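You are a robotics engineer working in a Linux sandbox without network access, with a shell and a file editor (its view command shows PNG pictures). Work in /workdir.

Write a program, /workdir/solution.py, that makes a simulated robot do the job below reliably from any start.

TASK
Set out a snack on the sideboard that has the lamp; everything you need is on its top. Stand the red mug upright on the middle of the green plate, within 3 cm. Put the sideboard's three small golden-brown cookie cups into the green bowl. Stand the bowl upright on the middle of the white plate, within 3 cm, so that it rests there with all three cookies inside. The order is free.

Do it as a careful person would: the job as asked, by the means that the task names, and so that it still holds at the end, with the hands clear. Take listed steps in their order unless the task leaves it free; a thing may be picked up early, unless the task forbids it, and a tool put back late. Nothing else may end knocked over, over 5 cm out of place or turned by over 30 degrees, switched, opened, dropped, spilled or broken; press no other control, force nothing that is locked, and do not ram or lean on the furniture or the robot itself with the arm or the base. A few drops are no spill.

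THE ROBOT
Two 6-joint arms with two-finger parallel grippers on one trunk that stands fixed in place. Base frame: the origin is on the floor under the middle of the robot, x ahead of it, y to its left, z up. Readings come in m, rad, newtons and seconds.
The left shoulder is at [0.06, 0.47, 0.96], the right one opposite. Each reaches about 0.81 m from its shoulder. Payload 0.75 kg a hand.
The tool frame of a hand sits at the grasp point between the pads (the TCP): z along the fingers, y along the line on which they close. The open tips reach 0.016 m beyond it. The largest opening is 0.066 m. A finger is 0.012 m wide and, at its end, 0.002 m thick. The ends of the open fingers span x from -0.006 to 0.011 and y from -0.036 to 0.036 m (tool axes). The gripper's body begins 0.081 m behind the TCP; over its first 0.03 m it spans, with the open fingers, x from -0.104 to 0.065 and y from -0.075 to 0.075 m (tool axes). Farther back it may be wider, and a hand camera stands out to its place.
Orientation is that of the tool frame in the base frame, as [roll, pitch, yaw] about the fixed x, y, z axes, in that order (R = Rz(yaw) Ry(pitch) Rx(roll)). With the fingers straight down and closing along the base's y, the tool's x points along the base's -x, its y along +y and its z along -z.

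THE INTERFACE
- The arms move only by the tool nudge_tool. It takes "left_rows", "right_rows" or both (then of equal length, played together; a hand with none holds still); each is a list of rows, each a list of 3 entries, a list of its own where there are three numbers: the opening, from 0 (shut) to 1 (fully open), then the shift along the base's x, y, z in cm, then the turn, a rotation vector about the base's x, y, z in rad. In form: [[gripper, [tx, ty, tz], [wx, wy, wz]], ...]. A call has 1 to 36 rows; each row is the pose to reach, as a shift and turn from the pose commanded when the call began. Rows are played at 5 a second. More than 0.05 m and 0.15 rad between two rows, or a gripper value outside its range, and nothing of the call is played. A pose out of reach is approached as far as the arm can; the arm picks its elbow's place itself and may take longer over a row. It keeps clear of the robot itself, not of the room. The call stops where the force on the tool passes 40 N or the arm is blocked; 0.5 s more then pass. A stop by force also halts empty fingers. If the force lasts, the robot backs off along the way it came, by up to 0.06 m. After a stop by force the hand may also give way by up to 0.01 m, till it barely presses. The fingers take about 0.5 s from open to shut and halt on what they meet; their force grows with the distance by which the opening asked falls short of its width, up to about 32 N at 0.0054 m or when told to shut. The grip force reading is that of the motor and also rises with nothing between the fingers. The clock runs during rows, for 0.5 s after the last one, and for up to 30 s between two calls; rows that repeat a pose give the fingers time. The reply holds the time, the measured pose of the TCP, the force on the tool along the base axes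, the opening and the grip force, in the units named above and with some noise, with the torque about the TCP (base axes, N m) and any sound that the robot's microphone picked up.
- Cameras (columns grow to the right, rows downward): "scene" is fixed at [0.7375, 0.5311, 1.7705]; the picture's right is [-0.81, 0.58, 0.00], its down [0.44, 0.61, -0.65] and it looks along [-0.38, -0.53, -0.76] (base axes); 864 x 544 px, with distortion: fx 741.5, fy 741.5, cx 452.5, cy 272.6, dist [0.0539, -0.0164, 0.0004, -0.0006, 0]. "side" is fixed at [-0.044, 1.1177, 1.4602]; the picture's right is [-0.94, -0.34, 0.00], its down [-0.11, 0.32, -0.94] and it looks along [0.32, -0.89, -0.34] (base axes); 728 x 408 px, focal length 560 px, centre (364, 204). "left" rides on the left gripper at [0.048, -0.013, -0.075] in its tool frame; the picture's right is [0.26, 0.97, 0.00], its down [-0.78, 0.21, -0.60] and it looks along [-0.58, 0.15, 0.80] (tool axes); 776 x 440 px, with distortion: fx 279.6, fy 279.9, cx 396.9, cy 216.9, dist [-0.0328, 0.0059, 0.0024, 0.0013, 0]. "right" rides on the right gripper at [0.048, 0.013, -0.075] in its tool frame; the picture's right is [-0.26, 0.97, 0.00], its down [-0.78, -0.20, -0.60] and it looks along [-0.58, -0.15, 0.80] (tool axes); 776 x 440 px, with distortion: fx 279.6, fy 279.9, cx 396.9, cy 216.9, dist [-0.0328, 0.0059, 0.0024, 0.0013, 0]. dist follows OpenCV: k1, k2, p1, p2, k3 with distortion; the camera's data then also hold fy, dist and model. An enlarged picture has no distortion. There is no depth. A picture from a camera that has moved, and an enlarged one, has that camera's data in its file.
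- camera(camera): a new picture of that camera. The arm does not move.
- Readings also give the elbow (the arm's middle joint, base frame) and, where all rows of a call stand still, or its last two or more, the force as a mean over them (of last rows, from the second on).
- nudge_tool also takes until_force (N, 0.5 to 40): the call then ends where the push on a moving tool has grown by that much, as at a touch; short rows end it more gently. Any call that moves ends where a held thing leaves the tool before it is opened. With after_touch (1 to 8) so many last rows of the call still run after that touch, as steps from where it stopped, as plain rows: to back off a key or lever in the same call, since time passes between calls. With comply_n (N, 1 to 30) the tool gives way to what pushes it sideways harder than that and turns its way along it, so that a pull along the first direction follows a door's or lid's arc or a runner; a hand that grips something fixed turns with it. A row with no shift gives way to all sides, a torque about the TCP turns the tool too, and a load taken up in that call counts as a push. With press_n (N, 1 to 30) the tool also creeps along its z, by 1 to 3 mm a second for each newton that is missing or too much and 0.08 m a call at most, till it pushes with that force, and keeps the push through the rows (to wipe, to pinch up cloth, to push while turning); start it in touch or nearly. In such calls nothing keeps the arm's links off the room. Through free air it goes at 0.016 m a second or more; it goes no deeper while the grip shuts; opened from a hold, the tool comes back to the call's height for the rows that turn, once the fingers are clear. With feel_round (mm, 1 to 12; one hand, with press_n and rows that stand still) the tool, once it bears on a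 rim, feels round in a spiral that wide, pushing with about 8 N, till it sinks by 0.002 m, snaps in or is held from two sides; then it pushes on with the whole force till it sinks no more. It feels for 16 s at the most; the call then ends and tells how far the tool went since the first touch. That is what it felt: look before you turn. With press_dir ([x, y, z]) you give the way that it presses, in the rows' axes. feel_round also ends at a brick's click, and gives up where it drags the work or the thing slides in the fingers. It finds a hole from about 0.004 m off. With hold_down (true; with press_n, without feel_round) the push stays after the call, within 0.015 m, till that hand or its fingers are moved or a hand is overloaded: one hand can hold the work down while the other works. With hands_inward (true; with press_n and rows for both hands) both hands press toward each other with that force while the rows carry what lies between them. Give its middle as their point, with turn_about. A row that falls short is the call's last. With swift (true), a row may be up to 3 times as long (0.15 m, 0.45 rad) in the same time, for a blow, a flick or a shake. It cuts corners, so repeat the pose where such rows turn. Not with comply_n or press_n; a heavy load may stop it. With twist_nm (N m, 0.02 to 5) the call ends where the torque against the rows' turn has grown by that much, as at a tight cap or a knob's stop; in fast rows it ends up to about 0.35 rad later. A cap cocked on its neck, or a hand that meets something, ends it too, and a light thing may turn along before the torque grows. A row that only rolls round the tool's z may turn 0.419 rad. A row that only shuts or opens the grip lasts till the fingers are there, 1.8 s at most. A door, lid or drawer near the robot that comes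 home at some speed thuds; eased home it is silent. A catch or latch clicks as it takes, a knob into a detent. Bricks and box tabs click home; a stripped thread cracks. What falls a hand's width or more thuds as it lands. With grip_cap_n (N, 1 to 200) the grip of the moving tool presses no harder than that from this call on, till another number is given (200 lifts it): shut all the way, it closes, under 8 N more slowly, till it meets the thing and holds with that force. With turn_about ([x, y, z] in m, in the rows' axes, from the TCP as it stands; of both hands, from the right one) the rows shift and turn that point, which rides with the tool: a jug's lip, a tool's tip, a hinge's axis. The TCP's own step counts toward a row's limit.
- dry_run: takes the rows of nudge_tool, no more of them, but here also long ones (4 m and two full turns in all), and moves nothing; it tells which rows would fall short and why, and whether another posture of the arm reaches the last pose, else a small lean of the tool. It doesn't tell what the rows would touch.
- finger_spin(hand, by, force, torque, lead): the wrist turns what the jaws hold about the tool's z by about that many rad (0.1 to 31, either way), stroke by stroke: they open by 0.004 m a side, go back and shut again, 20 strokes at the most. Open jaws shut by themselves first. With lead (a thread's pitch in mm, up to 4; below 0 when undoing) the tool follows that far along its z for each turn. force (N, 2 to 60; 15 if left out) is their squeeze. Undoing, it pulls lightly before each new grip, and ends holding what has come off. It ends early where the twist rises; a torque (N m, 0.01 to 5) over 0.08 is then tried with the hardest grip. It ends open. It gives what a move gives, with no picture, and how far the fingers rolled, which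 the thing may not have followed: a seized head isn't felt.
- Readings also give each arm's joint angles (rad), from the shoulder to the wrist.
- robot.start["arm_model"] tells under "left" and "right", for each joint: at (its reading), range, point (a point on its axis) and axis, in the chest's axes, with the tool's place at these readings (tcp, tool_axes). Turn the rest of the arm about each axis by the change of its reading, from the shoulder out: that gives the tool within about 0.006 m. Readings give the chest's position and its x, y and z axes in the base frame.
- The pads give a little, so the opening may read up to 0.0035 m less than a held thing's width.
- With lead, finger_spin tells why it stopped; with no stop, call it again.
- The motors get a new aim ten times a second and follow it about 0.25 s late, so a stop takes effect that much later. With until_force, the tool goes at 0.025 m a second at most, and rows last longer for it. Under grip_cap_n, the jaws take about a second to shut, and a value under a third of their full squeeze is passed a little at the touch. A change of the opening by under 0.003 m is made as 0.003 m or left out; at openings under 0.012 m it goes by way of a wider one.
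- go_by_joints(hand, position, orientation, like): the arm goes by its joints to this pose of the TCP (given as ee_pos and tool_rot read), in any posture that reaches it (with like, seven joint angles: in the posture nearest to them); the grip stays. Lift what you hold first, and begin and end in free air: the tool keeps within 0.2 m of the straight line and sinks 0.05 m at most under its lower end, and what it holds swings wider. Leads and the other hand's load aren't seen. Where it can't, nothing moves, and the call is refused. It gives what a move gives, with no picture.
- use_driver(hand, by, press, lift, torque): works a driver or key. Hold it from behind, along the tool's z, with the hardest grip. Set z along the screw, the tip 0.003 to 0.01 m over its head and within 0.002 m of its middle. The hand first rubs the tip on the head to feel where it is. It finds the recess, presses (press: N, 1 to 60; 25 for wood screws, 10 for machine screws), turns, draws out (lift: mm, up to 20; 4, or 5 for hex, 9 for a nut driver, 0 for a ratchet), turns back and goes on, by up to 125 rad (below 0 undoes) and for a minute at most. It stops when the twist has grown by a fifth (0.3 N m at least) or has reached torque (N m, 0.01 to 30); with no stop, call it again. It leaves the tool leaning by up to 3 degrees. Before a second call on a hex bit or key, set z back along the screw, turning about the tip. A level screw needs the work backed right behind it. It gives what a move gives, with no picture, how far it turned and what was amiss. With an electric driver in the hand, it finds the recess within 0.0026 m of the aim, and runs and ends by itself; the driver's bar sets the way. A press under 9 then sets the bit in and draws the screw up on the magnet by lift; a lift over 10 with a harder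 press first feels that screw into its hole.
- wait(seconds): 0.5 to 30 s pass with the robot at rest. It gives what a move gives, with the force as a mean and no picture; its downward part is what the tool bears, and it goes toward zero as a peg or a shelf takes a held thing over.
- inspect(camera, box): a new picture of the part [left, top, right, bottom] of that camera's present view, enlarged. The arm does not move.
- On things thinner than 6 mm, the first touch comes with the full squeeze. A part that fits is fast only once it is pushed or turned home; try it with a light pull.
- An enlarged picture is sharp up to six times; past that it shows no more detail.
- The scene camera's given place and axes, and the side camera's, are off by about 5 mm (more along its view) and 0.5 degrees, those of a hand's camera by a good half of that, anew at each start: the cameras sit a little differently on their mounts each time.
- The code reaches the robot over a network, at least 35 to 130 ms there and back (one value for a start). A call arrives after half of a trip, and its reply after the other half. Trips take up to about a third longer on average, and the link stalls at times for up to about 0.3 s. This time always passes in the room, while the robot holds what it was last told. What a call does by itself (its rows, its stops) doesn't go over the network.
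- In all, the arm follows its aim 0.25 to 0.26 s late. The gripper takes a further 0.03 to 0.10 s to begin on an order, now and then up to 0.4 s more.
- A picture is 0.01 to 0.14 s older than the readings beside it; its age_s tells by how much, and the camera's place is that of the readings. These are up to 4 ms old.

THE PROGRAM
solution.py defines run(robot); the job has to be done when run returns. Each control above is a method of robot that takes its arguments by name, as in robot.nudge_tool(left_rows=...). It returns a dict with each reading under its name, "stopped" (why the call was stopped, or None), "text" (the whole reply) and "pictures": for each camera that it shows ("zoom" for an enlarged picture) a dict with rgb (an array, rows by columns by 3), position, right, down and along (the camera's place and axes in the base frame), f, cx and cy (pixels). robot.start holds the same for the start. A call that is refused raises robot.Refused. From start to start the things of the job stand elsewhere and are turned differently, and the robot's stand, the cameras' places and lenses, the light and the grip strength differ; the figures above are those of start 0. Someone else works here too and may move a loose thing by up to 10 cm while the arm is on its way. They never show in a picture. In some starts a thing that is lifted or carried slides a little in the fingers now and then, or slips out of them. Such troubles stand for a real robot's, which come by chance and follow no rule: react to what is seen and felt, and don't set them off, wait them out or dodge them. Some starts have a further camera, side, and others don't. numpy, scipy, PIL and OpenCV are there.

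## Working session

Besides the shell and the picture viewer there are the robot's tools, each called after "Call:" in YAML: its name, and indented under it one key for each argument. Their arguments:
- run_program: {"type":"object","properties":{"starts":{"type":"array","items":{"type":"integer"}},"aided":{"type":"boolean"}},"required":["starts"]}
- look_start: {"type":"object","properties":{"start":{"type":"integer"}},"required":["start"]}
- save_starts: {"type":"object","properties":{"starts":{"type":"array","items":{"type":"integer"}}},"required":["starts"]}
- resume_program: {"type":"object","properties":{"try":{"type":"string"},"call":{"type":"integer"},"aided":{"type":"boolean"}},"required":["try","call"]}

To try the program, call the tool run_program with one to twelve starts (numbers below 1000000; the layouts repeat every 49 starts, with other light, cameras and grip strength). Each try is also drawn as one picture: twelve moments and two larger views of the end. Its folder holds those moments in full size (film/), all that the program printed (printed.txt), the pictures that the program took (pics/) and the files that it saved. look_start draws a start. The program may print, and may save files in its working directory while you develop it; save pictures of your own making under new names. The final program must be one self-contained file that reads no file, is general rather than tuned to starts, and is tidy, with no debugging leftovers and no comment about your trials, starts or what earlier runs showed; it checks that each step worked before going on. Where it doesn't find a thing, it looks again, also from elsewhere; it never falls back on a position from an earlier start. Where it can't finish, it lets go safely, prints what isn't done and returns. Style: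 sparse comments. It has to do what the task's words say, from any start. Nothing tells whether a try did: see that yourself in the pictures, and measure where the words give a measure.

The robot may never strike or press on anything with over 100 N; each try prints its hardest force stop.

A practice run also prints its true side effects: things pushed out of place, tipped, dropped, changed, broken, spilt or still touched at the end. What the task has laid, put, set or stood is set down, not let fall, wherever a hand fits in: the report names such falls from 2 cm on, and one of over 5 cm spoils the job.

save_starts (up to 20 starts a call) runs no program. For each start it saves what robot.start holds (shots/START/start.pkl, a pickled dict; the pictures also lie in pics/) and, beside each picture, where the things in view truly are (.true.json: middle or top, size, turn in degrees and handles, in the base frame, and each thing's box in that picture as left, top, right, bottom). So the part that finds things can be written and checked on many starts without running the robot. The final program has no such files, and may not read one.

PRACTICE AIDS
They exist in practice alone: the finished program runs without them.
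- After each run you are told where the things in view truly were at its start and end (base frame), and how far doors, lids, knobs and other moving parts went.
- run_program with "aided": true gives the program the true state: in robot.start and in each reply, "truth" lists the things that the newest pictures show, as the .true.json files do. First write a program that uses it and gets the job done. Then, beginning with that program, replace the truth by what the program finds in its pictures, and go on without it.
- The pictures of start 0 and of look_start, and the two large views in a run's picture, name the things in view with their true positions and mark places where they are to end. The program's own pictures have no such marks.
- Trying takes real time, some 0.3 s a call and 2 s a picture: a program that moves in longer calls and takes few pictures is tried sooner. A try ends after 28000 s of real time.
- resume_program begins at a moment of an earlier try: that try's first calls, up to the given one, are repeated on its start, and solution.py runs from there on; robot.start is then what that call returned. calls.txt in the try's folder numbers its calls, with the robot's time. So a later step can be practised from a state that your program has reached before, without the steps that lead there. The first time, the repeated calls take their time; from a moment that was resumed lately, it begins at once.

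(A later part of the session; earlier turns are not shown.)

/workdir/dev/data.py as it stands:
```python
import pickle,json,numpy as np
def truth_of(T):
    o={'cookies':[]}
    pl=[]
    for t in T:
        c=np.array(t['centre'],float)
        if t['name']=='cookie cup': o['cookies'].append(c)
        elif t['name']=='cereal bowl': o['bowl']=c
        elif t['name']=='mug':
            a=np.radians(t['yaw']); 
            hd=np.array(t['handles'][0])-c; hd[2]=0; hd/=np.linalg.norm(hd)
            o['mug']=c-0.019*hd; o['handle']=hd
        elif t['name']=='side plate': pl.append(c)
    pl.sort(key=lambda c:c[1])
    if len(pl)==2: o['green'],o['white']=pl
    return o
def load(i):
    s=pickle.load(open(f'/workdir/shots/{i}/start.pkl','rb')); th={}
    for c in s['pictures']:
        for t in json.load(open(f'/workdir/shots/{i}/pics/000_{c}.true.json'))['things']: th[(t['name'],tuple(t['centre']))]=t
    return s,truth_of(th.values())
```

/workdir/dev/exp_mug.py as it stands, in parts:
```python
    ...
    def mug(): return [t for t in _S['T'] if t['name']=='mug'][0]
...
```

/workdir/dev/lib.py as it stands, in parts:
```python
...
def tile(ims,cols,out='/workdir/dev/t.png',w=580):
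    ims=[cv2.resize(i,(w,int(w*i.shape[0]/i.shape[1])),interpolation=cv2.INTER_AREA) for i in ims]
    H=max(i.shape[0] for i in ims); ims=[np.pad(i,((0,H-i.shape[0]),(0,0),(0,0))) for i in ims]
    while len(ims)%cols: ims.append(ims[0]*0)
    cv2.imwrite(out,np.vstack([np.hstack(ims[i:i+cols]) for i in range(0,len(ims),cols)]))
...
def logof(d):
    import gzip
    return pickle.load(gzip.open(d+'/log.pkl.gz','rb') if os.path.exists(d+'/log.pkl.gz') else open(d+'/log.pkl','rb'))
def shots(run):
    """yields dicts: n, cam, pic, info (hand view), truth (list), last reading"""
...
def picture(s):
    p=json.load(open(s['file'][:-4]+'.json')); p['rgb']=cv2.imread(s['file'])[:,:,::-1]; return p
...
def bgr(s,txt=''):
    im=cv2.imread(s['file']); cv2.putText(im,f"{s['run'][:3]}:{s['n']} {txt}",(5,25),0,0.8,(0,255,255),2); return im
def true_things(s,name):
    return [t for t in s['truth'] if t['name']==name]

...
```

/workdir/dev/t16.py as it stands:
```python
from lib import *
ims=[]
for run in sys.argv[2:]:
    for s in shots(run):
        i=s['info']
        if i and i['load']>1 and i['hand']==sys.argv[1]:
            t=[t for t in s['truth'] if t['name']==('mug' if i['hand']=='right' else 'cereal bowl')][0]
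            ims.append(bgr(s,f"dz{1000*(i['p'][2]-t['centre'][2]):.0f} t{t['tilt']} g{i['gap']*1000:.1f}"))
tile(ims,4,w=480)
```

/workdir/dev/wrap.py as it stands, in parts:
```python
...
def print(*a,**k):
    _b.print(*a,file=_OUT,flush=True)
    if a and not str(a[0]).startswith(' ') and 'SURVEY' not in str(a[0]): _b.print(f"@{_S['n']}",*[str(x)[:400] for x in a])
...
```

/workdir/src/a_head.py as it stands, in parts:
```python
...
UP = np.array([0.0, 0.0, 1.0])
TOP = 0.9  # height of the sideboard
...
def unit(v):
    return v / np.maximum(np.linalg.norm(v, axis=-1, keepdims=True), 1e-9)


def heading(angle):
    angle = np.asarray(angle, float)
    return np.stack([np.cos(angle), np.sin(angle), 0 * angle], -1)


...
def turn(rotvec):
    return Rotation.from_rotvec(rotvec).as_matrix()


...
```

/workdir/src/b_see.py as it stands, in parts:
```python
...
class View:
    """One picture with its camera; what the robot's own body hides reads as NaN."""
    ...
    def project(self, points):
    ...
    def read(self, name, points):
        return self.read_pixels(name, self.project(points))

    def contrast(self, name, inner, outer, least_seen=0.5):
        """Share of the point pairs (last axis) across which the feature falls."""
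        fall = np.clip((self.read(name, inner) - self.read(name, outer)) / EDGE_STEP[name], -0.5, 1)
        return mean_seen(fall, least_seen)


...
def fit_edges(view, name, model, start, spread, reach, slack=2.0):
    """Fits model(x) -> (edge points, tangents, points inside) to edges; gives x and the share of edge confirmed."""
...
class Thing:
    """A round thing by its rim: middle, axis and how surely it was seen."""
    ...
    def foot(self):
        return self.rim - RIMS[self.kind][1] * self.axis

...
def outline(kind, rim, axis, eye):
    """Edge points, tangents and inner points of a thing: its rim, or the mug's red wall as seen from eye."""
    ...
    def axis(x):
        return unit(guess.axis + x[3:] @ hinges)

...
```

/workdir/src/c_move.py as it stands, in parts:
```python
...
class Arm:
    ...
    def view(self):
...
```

View /workdir/dev/t.png

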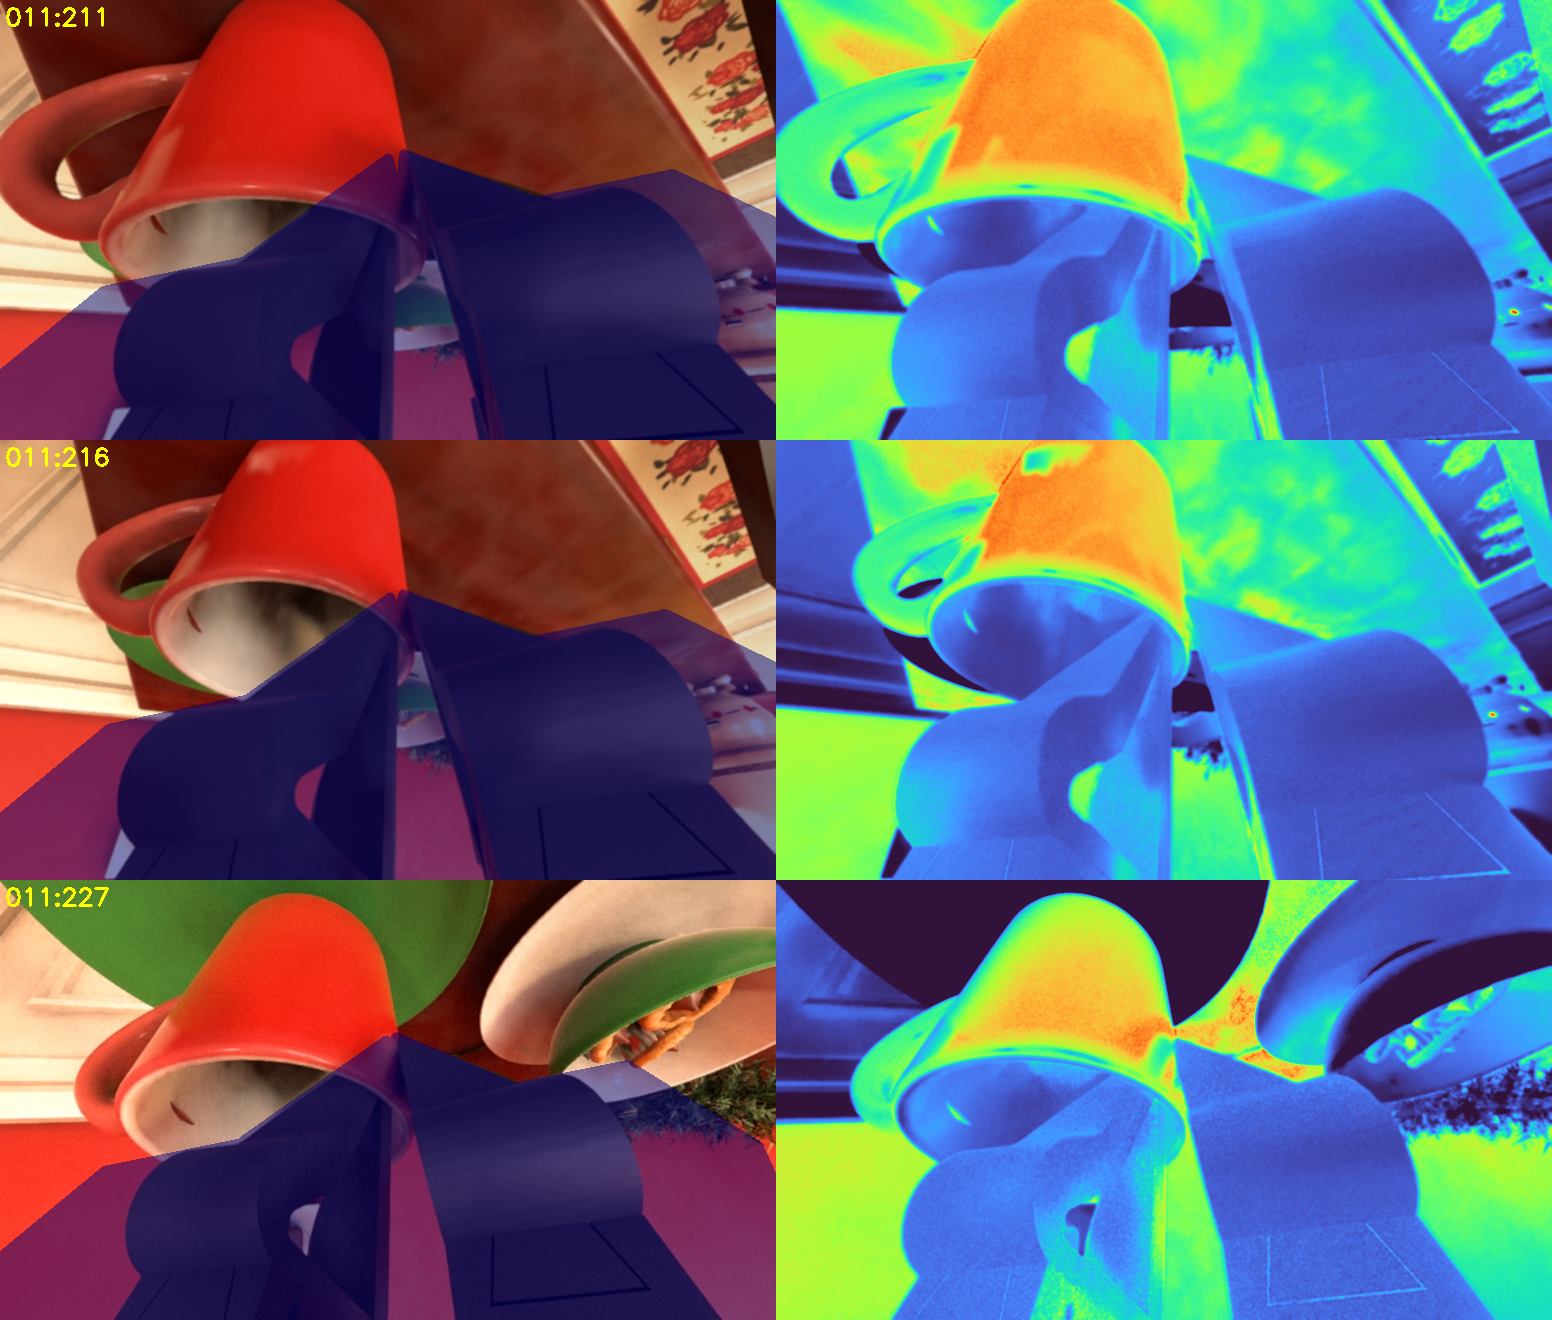

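```bash
cd /workdir/dev && python3 t16.py left 011_start22 011_start23 011_start26
```

```text
(no output)
```

View /workdir/dev/t.png

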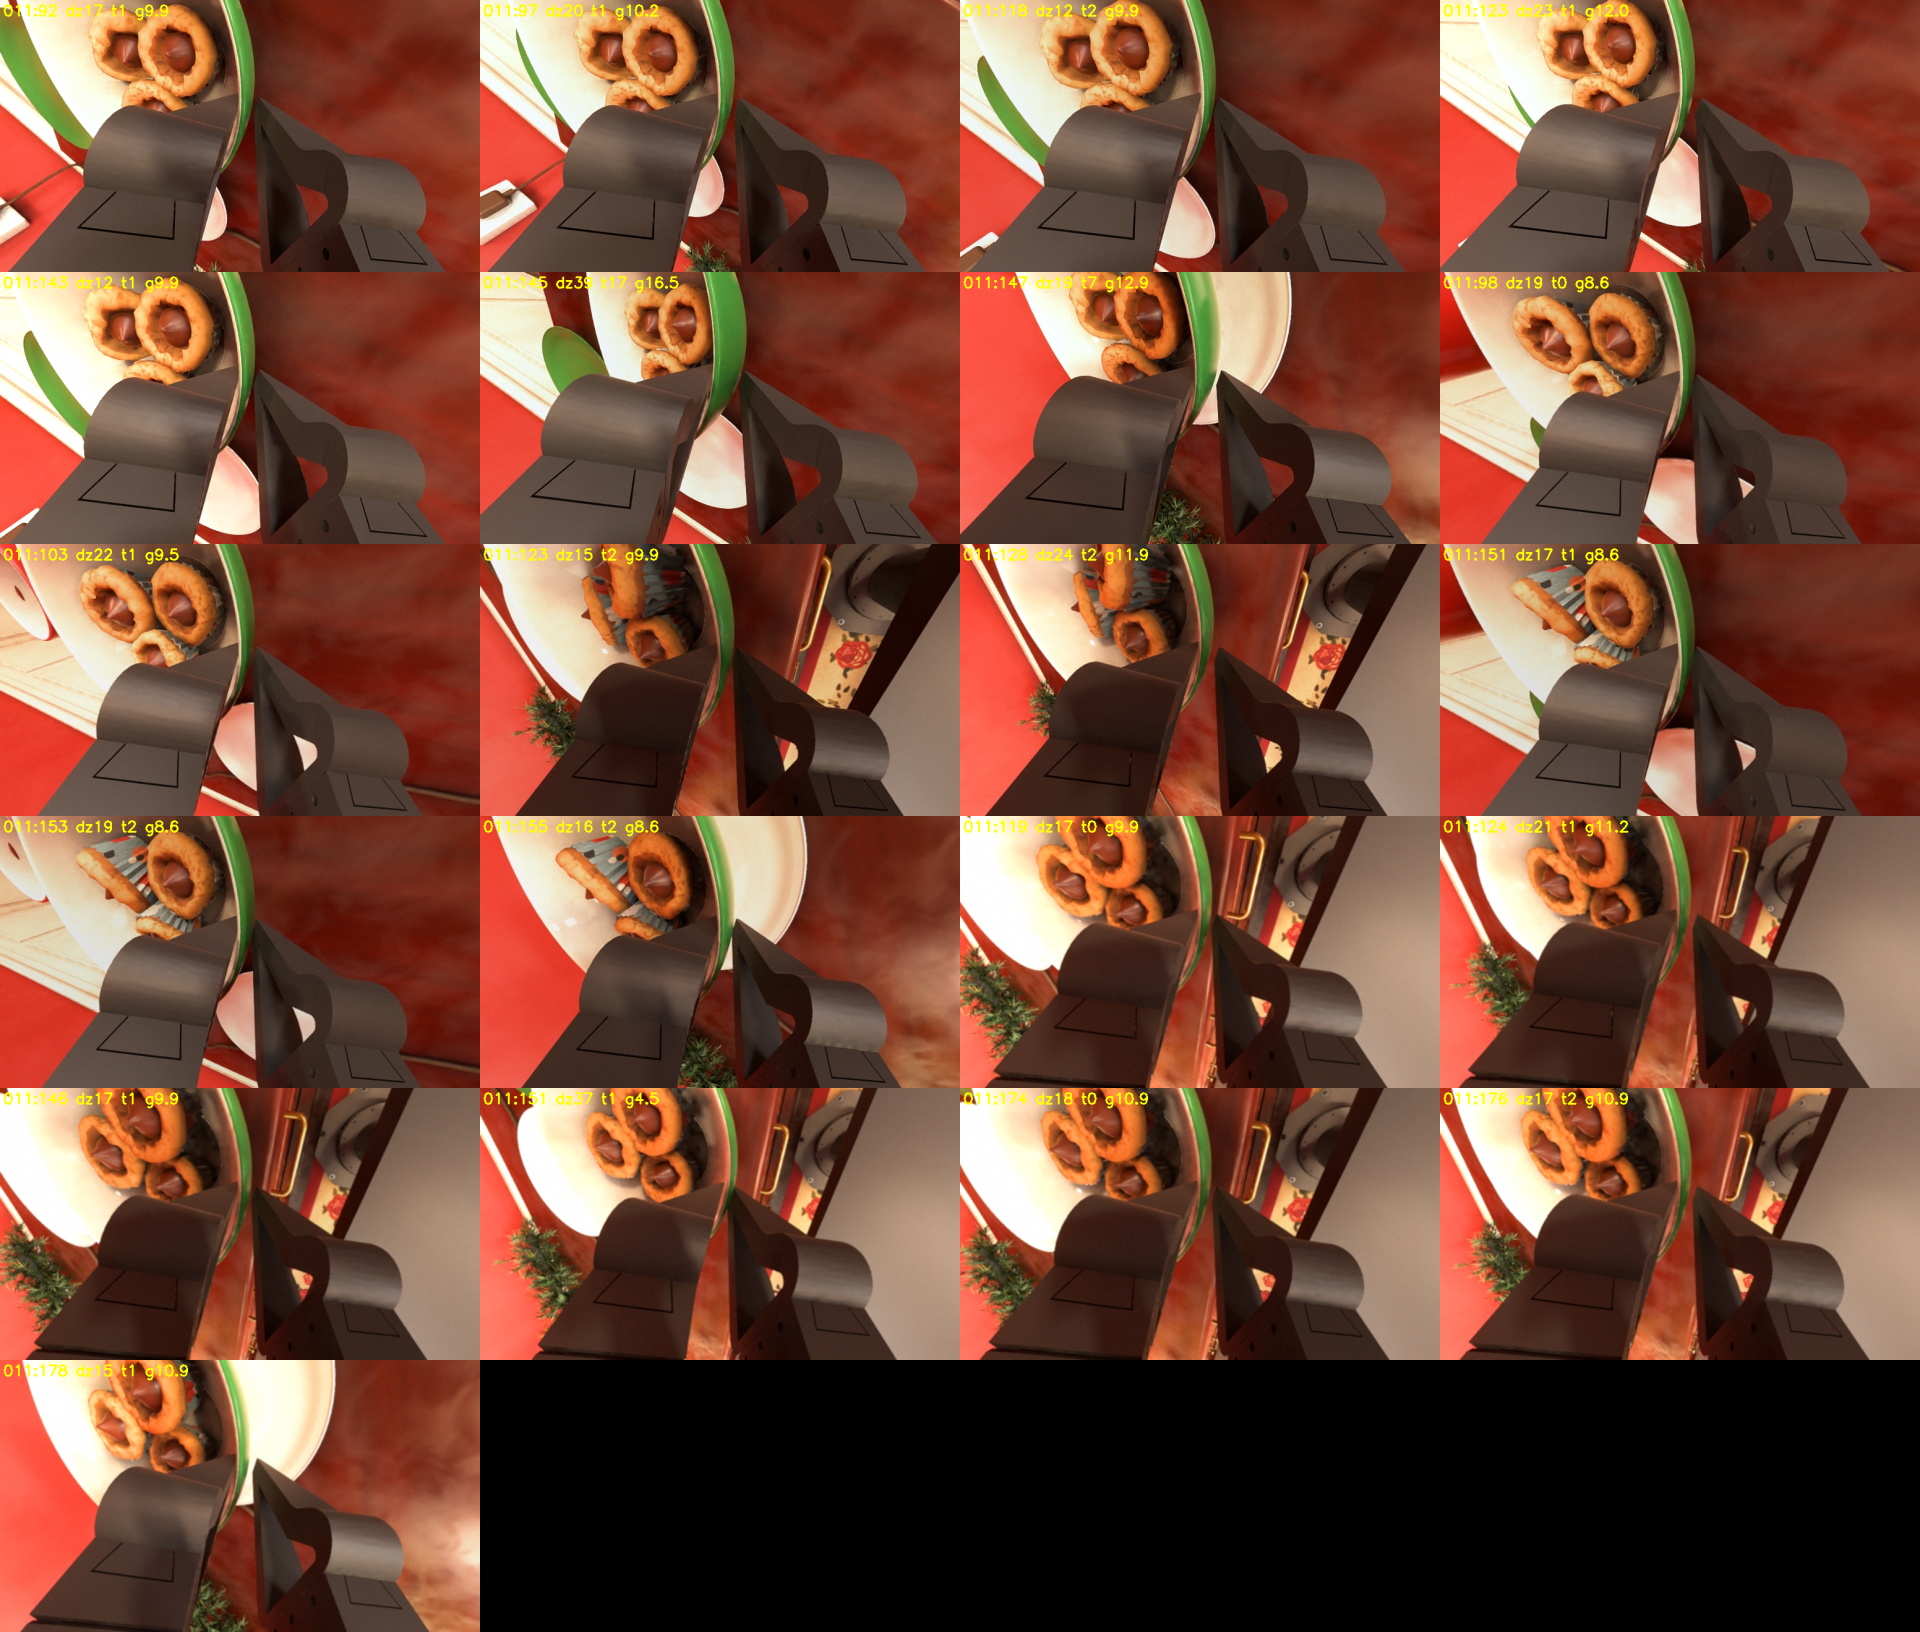

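```bash
cd /workdir/dev && cat > t17.py <<'E'
from lib import *
from multiprocessing import Pool
RM=float(os.environ.get('RM',0.037)); DZ=float(os.environ.get('DZ',0))
def held_outline(rim,axis,eye):
    points,tangents,inside=outline('mug',rim,axis,eye)
    ahead = unit(np.cross(axis, np.cross(eye - rim, axis))); aside = np.cross(axis, ahead)
    ring=heading(np.linspace(-2.2,2.2,44))[:,:2]; out=ring@[ahead,aside]
    rim=rim+DZ*axis
    return np.vstack([points[16:],rim+RM*out]),np.vstack([tangents[16:],ring@[aside,-ahead]]),np.vstack([inside[16:],rim+(RM+0.005)*out])
def find_held(view,mug,pinch):
    inward=unit(np.cross(mug.axis,np.cross(mug.rim-pinch,mug.axis)))
    steps=itertools.product(np.arange(-0.06,0.37,0.06),np.arange(-0.18,0.19,0.06),np.arange(-0.32,0.33,0.08))
    swings=turn(np.array(list(steps))@[np.cross(mug.axis,inward),inward,mug.axis])
    best=[]
    for slide in np.arange(-0.004,0.04,0.004):
        rim=mug.rim-slide*mug.axis
        points,_,inside=held_outline(rim,mug.axis,view.origin); off=0.6*(inside-points)
        score=view.contrast('red',*(pinch+(points+s*off-pinch)@swings.transpose(0,2,1) for s in (1,-1)),0.8)
        k=np.argmax(score); best.append((score[k],pinch+swings[k]@(rim-pinch),swings[k]@mug.axis))
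    best.sort(key=lambda b:-b[0]); fits=[]
    for sc,rim,ax in best[:3]:
        hinges=np.linalg.svd(ax[None])[2][1:]; axis=lambda x:unit(ax+x[3:]@hinges)
        x,tr=fit_edges(view,'red',lambda x:held_outline(x[:3],axis(x),view.origin),np.r_[rim,0,0],np.array([0.006]*3+[0.08]*2),14,4.0)
        fits.append(Thing('mug',x[:3],axis(x),tr))
    return max(fits,key=lambda f:f.trust)
def job(d):
    L=logof(d); took=[(e[0],e[3]) for e in L if e[1]=='took']; R=[]
    for s in shots(d):
        i=s['info']
        if not(i and i['load']>1 and i['hand']=='right'): continue
        n0,tk=[t for t in took if t[0]<s['n']][-1]; t=true_things(s,'mug')[0]
        first=s['n']==n0+1
        if first: held=(tk['rim']-i['p'])@i['R']; ax=UP@i['R']; dz0=i['p'][2]-t['centre'][2]
        v=View(picture(s),i['R']@i['mount']); g=Thing('mug',i['p']+i['R']@held,i['R']@ax)
        f=find_held(v,g,i['p'])
        r=dict(run=s['run'],n=s['n'],first=first,trust=f.trust,drop=(g.middle-f.middle)[2],tdrop=i['p'][2]-t['centre'][2]-dz0,tilt=np.degrees(f.tilt),ttilt=t['tilt'],foot=f.foot-g.foot,ax=f.axis,
               low=f.foot[2]-0.037*np.sin(f.tilt)-TOP)
        im=bgr(s,f"{f.trust:.2f}"); 
        for p in v.project(held_outline(f.rim,f.axis,v.origin)[0]): cv2.circle(im,tuple(int(a) for a in p),2,(255,255,0),-1)
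        r['im']=cv2.resize(im,None,fx=.5,fy=.5,interpolation=cv2.INTER_AREA); R.append(r)
    return R
if __name__=='__main__':
    D=sorted(d for r in sys.argv[1:] for d in glob.glob(f'/workdir/runs/{r}*'))
    R=sum(Pool(2).map(job,D),[]); pickle.dump(R,open('held.pkl','wb'))
    e=np.array([(r['drop']-r['tdrop'])*1000 for r in R]); et=np.array([r['tilt']-r['ttilt'] for r in R]); P=[0,2,10,50,90,98,100]
    print(len(R),'drop err',np.percentile(e,P),'tilt err',np.percentile(et,P),'trust',np.percentile([100*r['trust'] for r in R],P))
    if os.environ.get('V'):
        for r in R: print(r['run'],r['n'],'A' if r['first'] else ' ',f"tr{r['trust']:.2f} drop {r['drop']*1000:.0f}/{r['tdrop']*1000:.0f} tilt {r['tilt']:.0f}/{r['ttilt']} foot",r['foot']*1000,f"low {r['low']*1000:.0f}")
    tile([r['im'] for r in sorted(R,key=lambda r:r['trust'])[:12]],4,w=388)
E
time V=1 python3 t17.py 011
```

```text
39 drop err [-6.  -5.6 -4.5  0.9 10.3 13.1 16.9] tilt err [-2.3 -1.3 -0.5  1.5  3.6  5.2  5.4] trust [55.6 59.2 63.2 77.  87.1 89.9 91.7]
011_start22 174 A tr0.63 drop 11/0 tilt 6/1 foot [ -0.4   0.8 -10.5] low -15
011_start22 179   tr0.77 drop 5/6 tilt 4/2 foot [ 3.2  3.8 -5.3] low 43
011_start22 198 A tr0.68 drop 10/0 tilt 3/0 foot [  4.2  -0.3 -10.1] low -13
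011_start22 203   tr0.81 drop 20/20 tilt 4/3 foot [  7.3   6.7 -19.9] low 31
011_start22 223 A tr0.69 drop 5/0 tilt 1/1 foot [ 2.3  0.4 -4.7] low -6
011_start22 225   tr0.88 drop 0/-1 tilt 10/9 foot [13.5  8.2  0.4] low 43
011_start22 227   tr0.92 drop 2/2 tilt 12/11 foot [19.1  5.6 -0.4] low 26
011_start23 182 A tr0.64 drop 9/0 tilt 2/1 foot [ 3.3  1.7 -8.9] low -9
011_start23 187   tr0.79 drop 8/9 tilt 5/3 foot [ 6.5  3.5 -7.5] low 42
011_start23 211 A tr0.76 drop -1/0 tilt 3/1 foot [1.6 3.  1.5] low 1
011_start23 216   tr0.84 drop 17/20 tilt 4/3 foot [  3.2   8.7 -16.8] low 32
011_start23 236 A tr0.81 drop -4/0 tilt 7/5 foot [11.9  3.7  4.7] low 2
011_start23 238   tr0.80 drop -3/3 tilt 8/5 foot [11.   5.3  3.2] low 46
011_start23 240   tr0.87 drop -2/2 tilt 8/6 foot [12.2  3.2  2.9] low 34
011_start24 172 A tr0.66 drop 2/0 tilt 8/7 foot [ 1.8 -8.4 -1.7] low -7
011_start24 177   tr0.77 drop 17/19 tilt 1/2 foot [  0.2   1.  -16.8] low 32
011_start24 196 A tr0.70 drop 4/0 tilt 0/0 foot [ 2.5  1.  -4. ] low -6
011_start24 201   tr0.86 drop 30/30 tilt 3/2 foot [  3.7   5.7 -29.8] low 18
011_start24 222 A tr0.62 drop 4/0 tilt 4/1 foot [-5.1 -4.2 -3.4] low -7
011_start24 224   tr0.65 drop 2/-5 tilt 7/7 foot [  0.1 -10.1  -1.6] low 40
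011_start24 226   tr0.87 drop -2/-6 tilt 6/7 foot [ 9.5 -1.   2.1] low 34
011_start24 256 A tr0.64 drop 11/0 tilt 5/0 foot [  3.2   1.9 -11.2] low -16
011_start24 258   tr0.60 drop 3/1 tilt 7/2 foot [-10.8 -10.3  -2.8] low 38
011_start24 260   tr0.87 drop 1/0 tilt 2/2 foot [ 2.6  1.4 -1.2] low 33
011_start24 290 A tr0.62 drop 12/0 tilt 3/2 foot [  2.8   1.3 -11.8] low -14
011_start24 292   tr0.65 drop 3/-0 tilt 3/2 foot [-4.  -5.4 -3.3] low 37
011_start24 294   tr0.87 drop 2/-0 tilt 2/2 foot [ 1.3 -0.5 -1.9] low 34
011_start25 183 A tr0.74 drop -2/0 tilt 2/0 foot [0.3 0.3 1.9] low 2
011_start25 188   tr0.78 drop 1/6 tilt 6/4 foot [ 3.4  3.  -0.7] low 48
011_start25 207 A tr0.77 drop -4/0 tilt 3/1 foot [3.4 1.9 4.1] low 3
011_start25 212   tr0.85 drop 15/21 tilt 4/3 foot [  6.3   5.9 -15. ] low 33
011_start25 232 A tr0.78 drop -3/0 tilt 2/0 foot [0.6 0.6 2.8] low 2
011_start25 234   tr0.80 drop -1/3 tilt 5/3 foot [2.5 3.4 1.6] low 45
011_start25 236   tr0.89 drop -1/3 tilt 6/4 foot [3.6 3.9 1.7] low 33
011_start26 205 A tr0.77 drop 2/0 tilt 1/2 foot [ 2.1  0.  -1.6] low -3
011_start26 210   tr0.77 drop 8/6 tilt 3/3 foot [ 4.   3.5 -7.8] low 40
011_start27 174 A tr0.56 drop 17/0 tilt 6/1 foot [  1.1   1.4 -16.6] low -21
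011_start27 179   tr0.81 drop 21/19 tilt 1/3 foot [  2.7   4.4 -21.4] low 28
011_start27 198 A tr0.77 drop 3/0 tilt 3/0 foot [ 0.8  0.1 -2.9] low -5
real	0m16.162s
user	0m30.084s
sys	0m0.271s
```

View /workdir/dev/t.png

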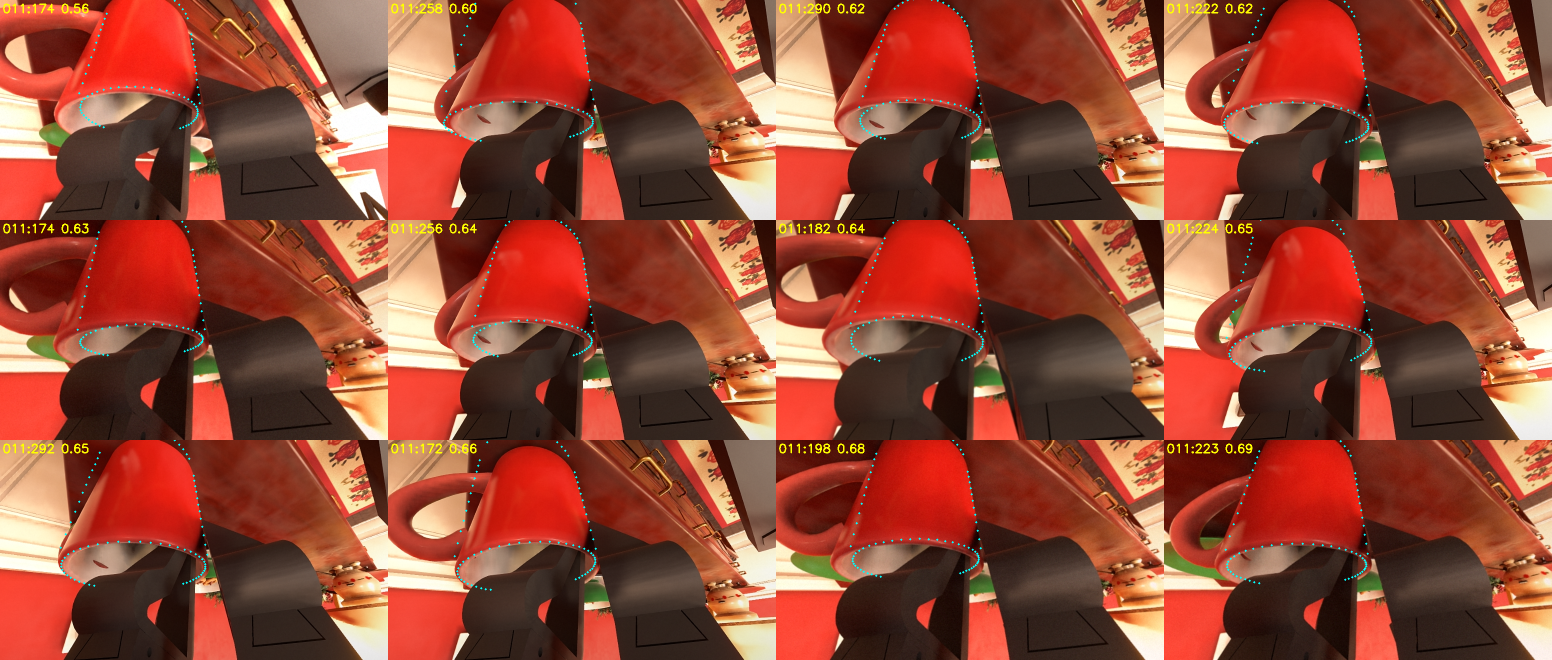

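```bash
cd /workdir/dev && sed -i 's/np.linspace(-2.2,2.2,44)/np.linspace(-2.2,2.2,NR)/; s/off=0.6\*(inside-points)/off=OF*(inside-points)/; s/^RM=/NR=int(os.environ.get("NR",44)); OF=float(os.environ.get("OF",0.6)); RM=/' t17.py && python3 - <<'E'
s=open('t17.py').read()
s=s.replace("    e=np.array([(r['drop']","    R0=R; R=[r for r in R if not r['first']]; print('A',np.percentile([(r['drop']-r['tdrop'])*1000 for r in R0 if r['first']],[0,10,50,90,100]),end=' ')\n    e=np.array([(r['drop']")
s=s.replace("key=lambda r:r['trust'])[:12]","key=lambda r:-abs(r['drop']-r['tdrop']))[:12]")
open('t17.py','w').write(s)
E
for c in "44 0.6 0.037" "90 0.6 0.037" "90 0.4 0.037" "90 0.5 0.038" "90 0.5 0.036"; do set -- $c; echo $c; NR=$1 OF=$2 RM=$3 python3 t17.py 011 012; done
```

```text
44 0.6 0.037
A [-4.7 -2.5  1.1  6.  16.9] 66 drop err [-6.  -5.8 -4.1  0.1  3.1  6.8 20.1] tilt err [-8.7 -2.2 -1.3  0.6  2.4  4.4  5.6] trust [48.  60.4 75.7 86.4 91.7 93.7 94. ]
90 0.6 0.037
A [-4.7 -2.8  1.6  7.2 16. ] 66 drop err [-10.7  -5.9  -4.    0.1   3.4   6.6   9.9] tilt err [-2.4 -1.9 -1.4  0.5  2.4  3.8  6.1] trust [55.1 61.3 71.6 83.2 89.2 92.2 93.1]
90 0.4 0.037
A [-4.7 -2.7  0.6  5.4 16. ] 66 drop err [-6.1 -5.4 -4.   0.2  2.9  9.2 29.1] tilt err [-5.5 -3.4 -1.7  0.5  2.3  2.5  2.6] trust [47.3 58.6 74.4 83.2 89.2 91.6 93.1]
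90 0.5 0.038
A [-4.  -1.9  2.   7.7 15.4] 66 drop err [-7.9 -4.7 -3.2  0.8  4.   6.6  7.6] tilt err [-2.6 -2.5 -2.2 -0.3  1.3  1.6  2. ] trust [59.8 63.5 69.6 83.1 90.6 93.6 93.8]
90 0.5 0.036
A [-7.9 -3.5  0.7  6.1 14.3] 66 drop err [-7.2 -6.6 -4.9 -1.   2.8  5.7 13.1] tilt err [-3.8 -1.3 -0.5  1.3  3.2  3.6  3.7] trust [55.  67.5 71.7 80.  86.9 88.1 88.5]
```

```bash
cd /workdir/dev && cat > gaps.py <<'E'
from lib import *
for d in sorted(d for r in sys.argv[1:] for d in glob.glob(f'/workdir/runs/{r}*')):
    L=[e for e in logof(d) if e[1]=='nudge_tool']; cur=None; out=[]
    for n,_,kw,r in L:
        if 'left_rows' not in kw: continue
        if kw.get('grip_cap_n'): cur=[]; out.append((kw['grip_cap_n'],cur))
        if cur is not None:
            if kw['left_rows'][0][0]>0: cur=None; continue
            cur.append(r['left_finger_gap']*1000)
    print(os.path.basename(d),' | '.join(' '.join(f'{g:.1f}' for g in c[:4]) for k,c in out if k>10),' cookies',[round(max(abs(np.array(c)-c[0])),1) for k,c in out if k<10])
E
python3 gaps.py 009 010 | sed 's/np.float64//g'
```

```text
009_start4 9.8 9.8 9.8 9.8 | 9.2 9.2 9.2 9.2 | 8.3 8.3 8.3 8.3  cookies [(0.2), (0.1), (0.0)]
009_start5 10.3 10.3 10.7 10.7  cookies [(0.0), (1.0), (0.3)]
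009_start6 8.8 8.8 8.8 8.8  cookies [(0.0), (0.4), (1.2)]
009_start7 9.9 9.9 9.9 9.9  cookies [(0.0), (0.0), (0.7)]
009_start8 10.0 10.0 10.5 10.5  cookies [(0.0), (1.0), (1.2)]
009_start9 11.0 11.0 11.0 11.0  cookies [(0.0), (0.0), (0.7)]
010_start10 8.6 8.4 8.4 8.4  cookies [(0.0), (0.3), (1.2)]
010_start11 9.3 9.3 9.3 9.3  cookies [(0.0), (0.0), (0.3)]
010_start12 9.7 9.7 9.7 9.7  cookies [(0.2), (1.3), (1.1)]
010_start13 10.1 10.1 10.1 10.1  cookies [(0.0), (0.3), (1.4)]
010_start14 9.2 9.2 9.2 9.2  cookies [(0.3), (0.7), (0.7)]
010_start15 8.8 8.8 8.8 8.8  cookies [(0.0), (2.8), (0.4)]
010_start16 8.7 8.7 8.7 8.7  cookies [(0.0), (0.0), (0.3)]
010_start17 8.4 18.8 9.0 9.0  cookies [(0.3), (0.3), (1.1)]
010_start18 10.1 10.1 10.1 10.1  cookies [(0.0), (0.3), (0.4)]
010_start19 8.4 8.4 8.4 8.4  cookies [(0.0), (0.0), (0.5)]
010_start20 11.1 11.1 11.1 11.1  cookies [(0.1), (0.0), (0.1)]
010_start21 9.8 9.8 9.8 9.8  cookies [(0.3), (1.1), (0.6)]
```

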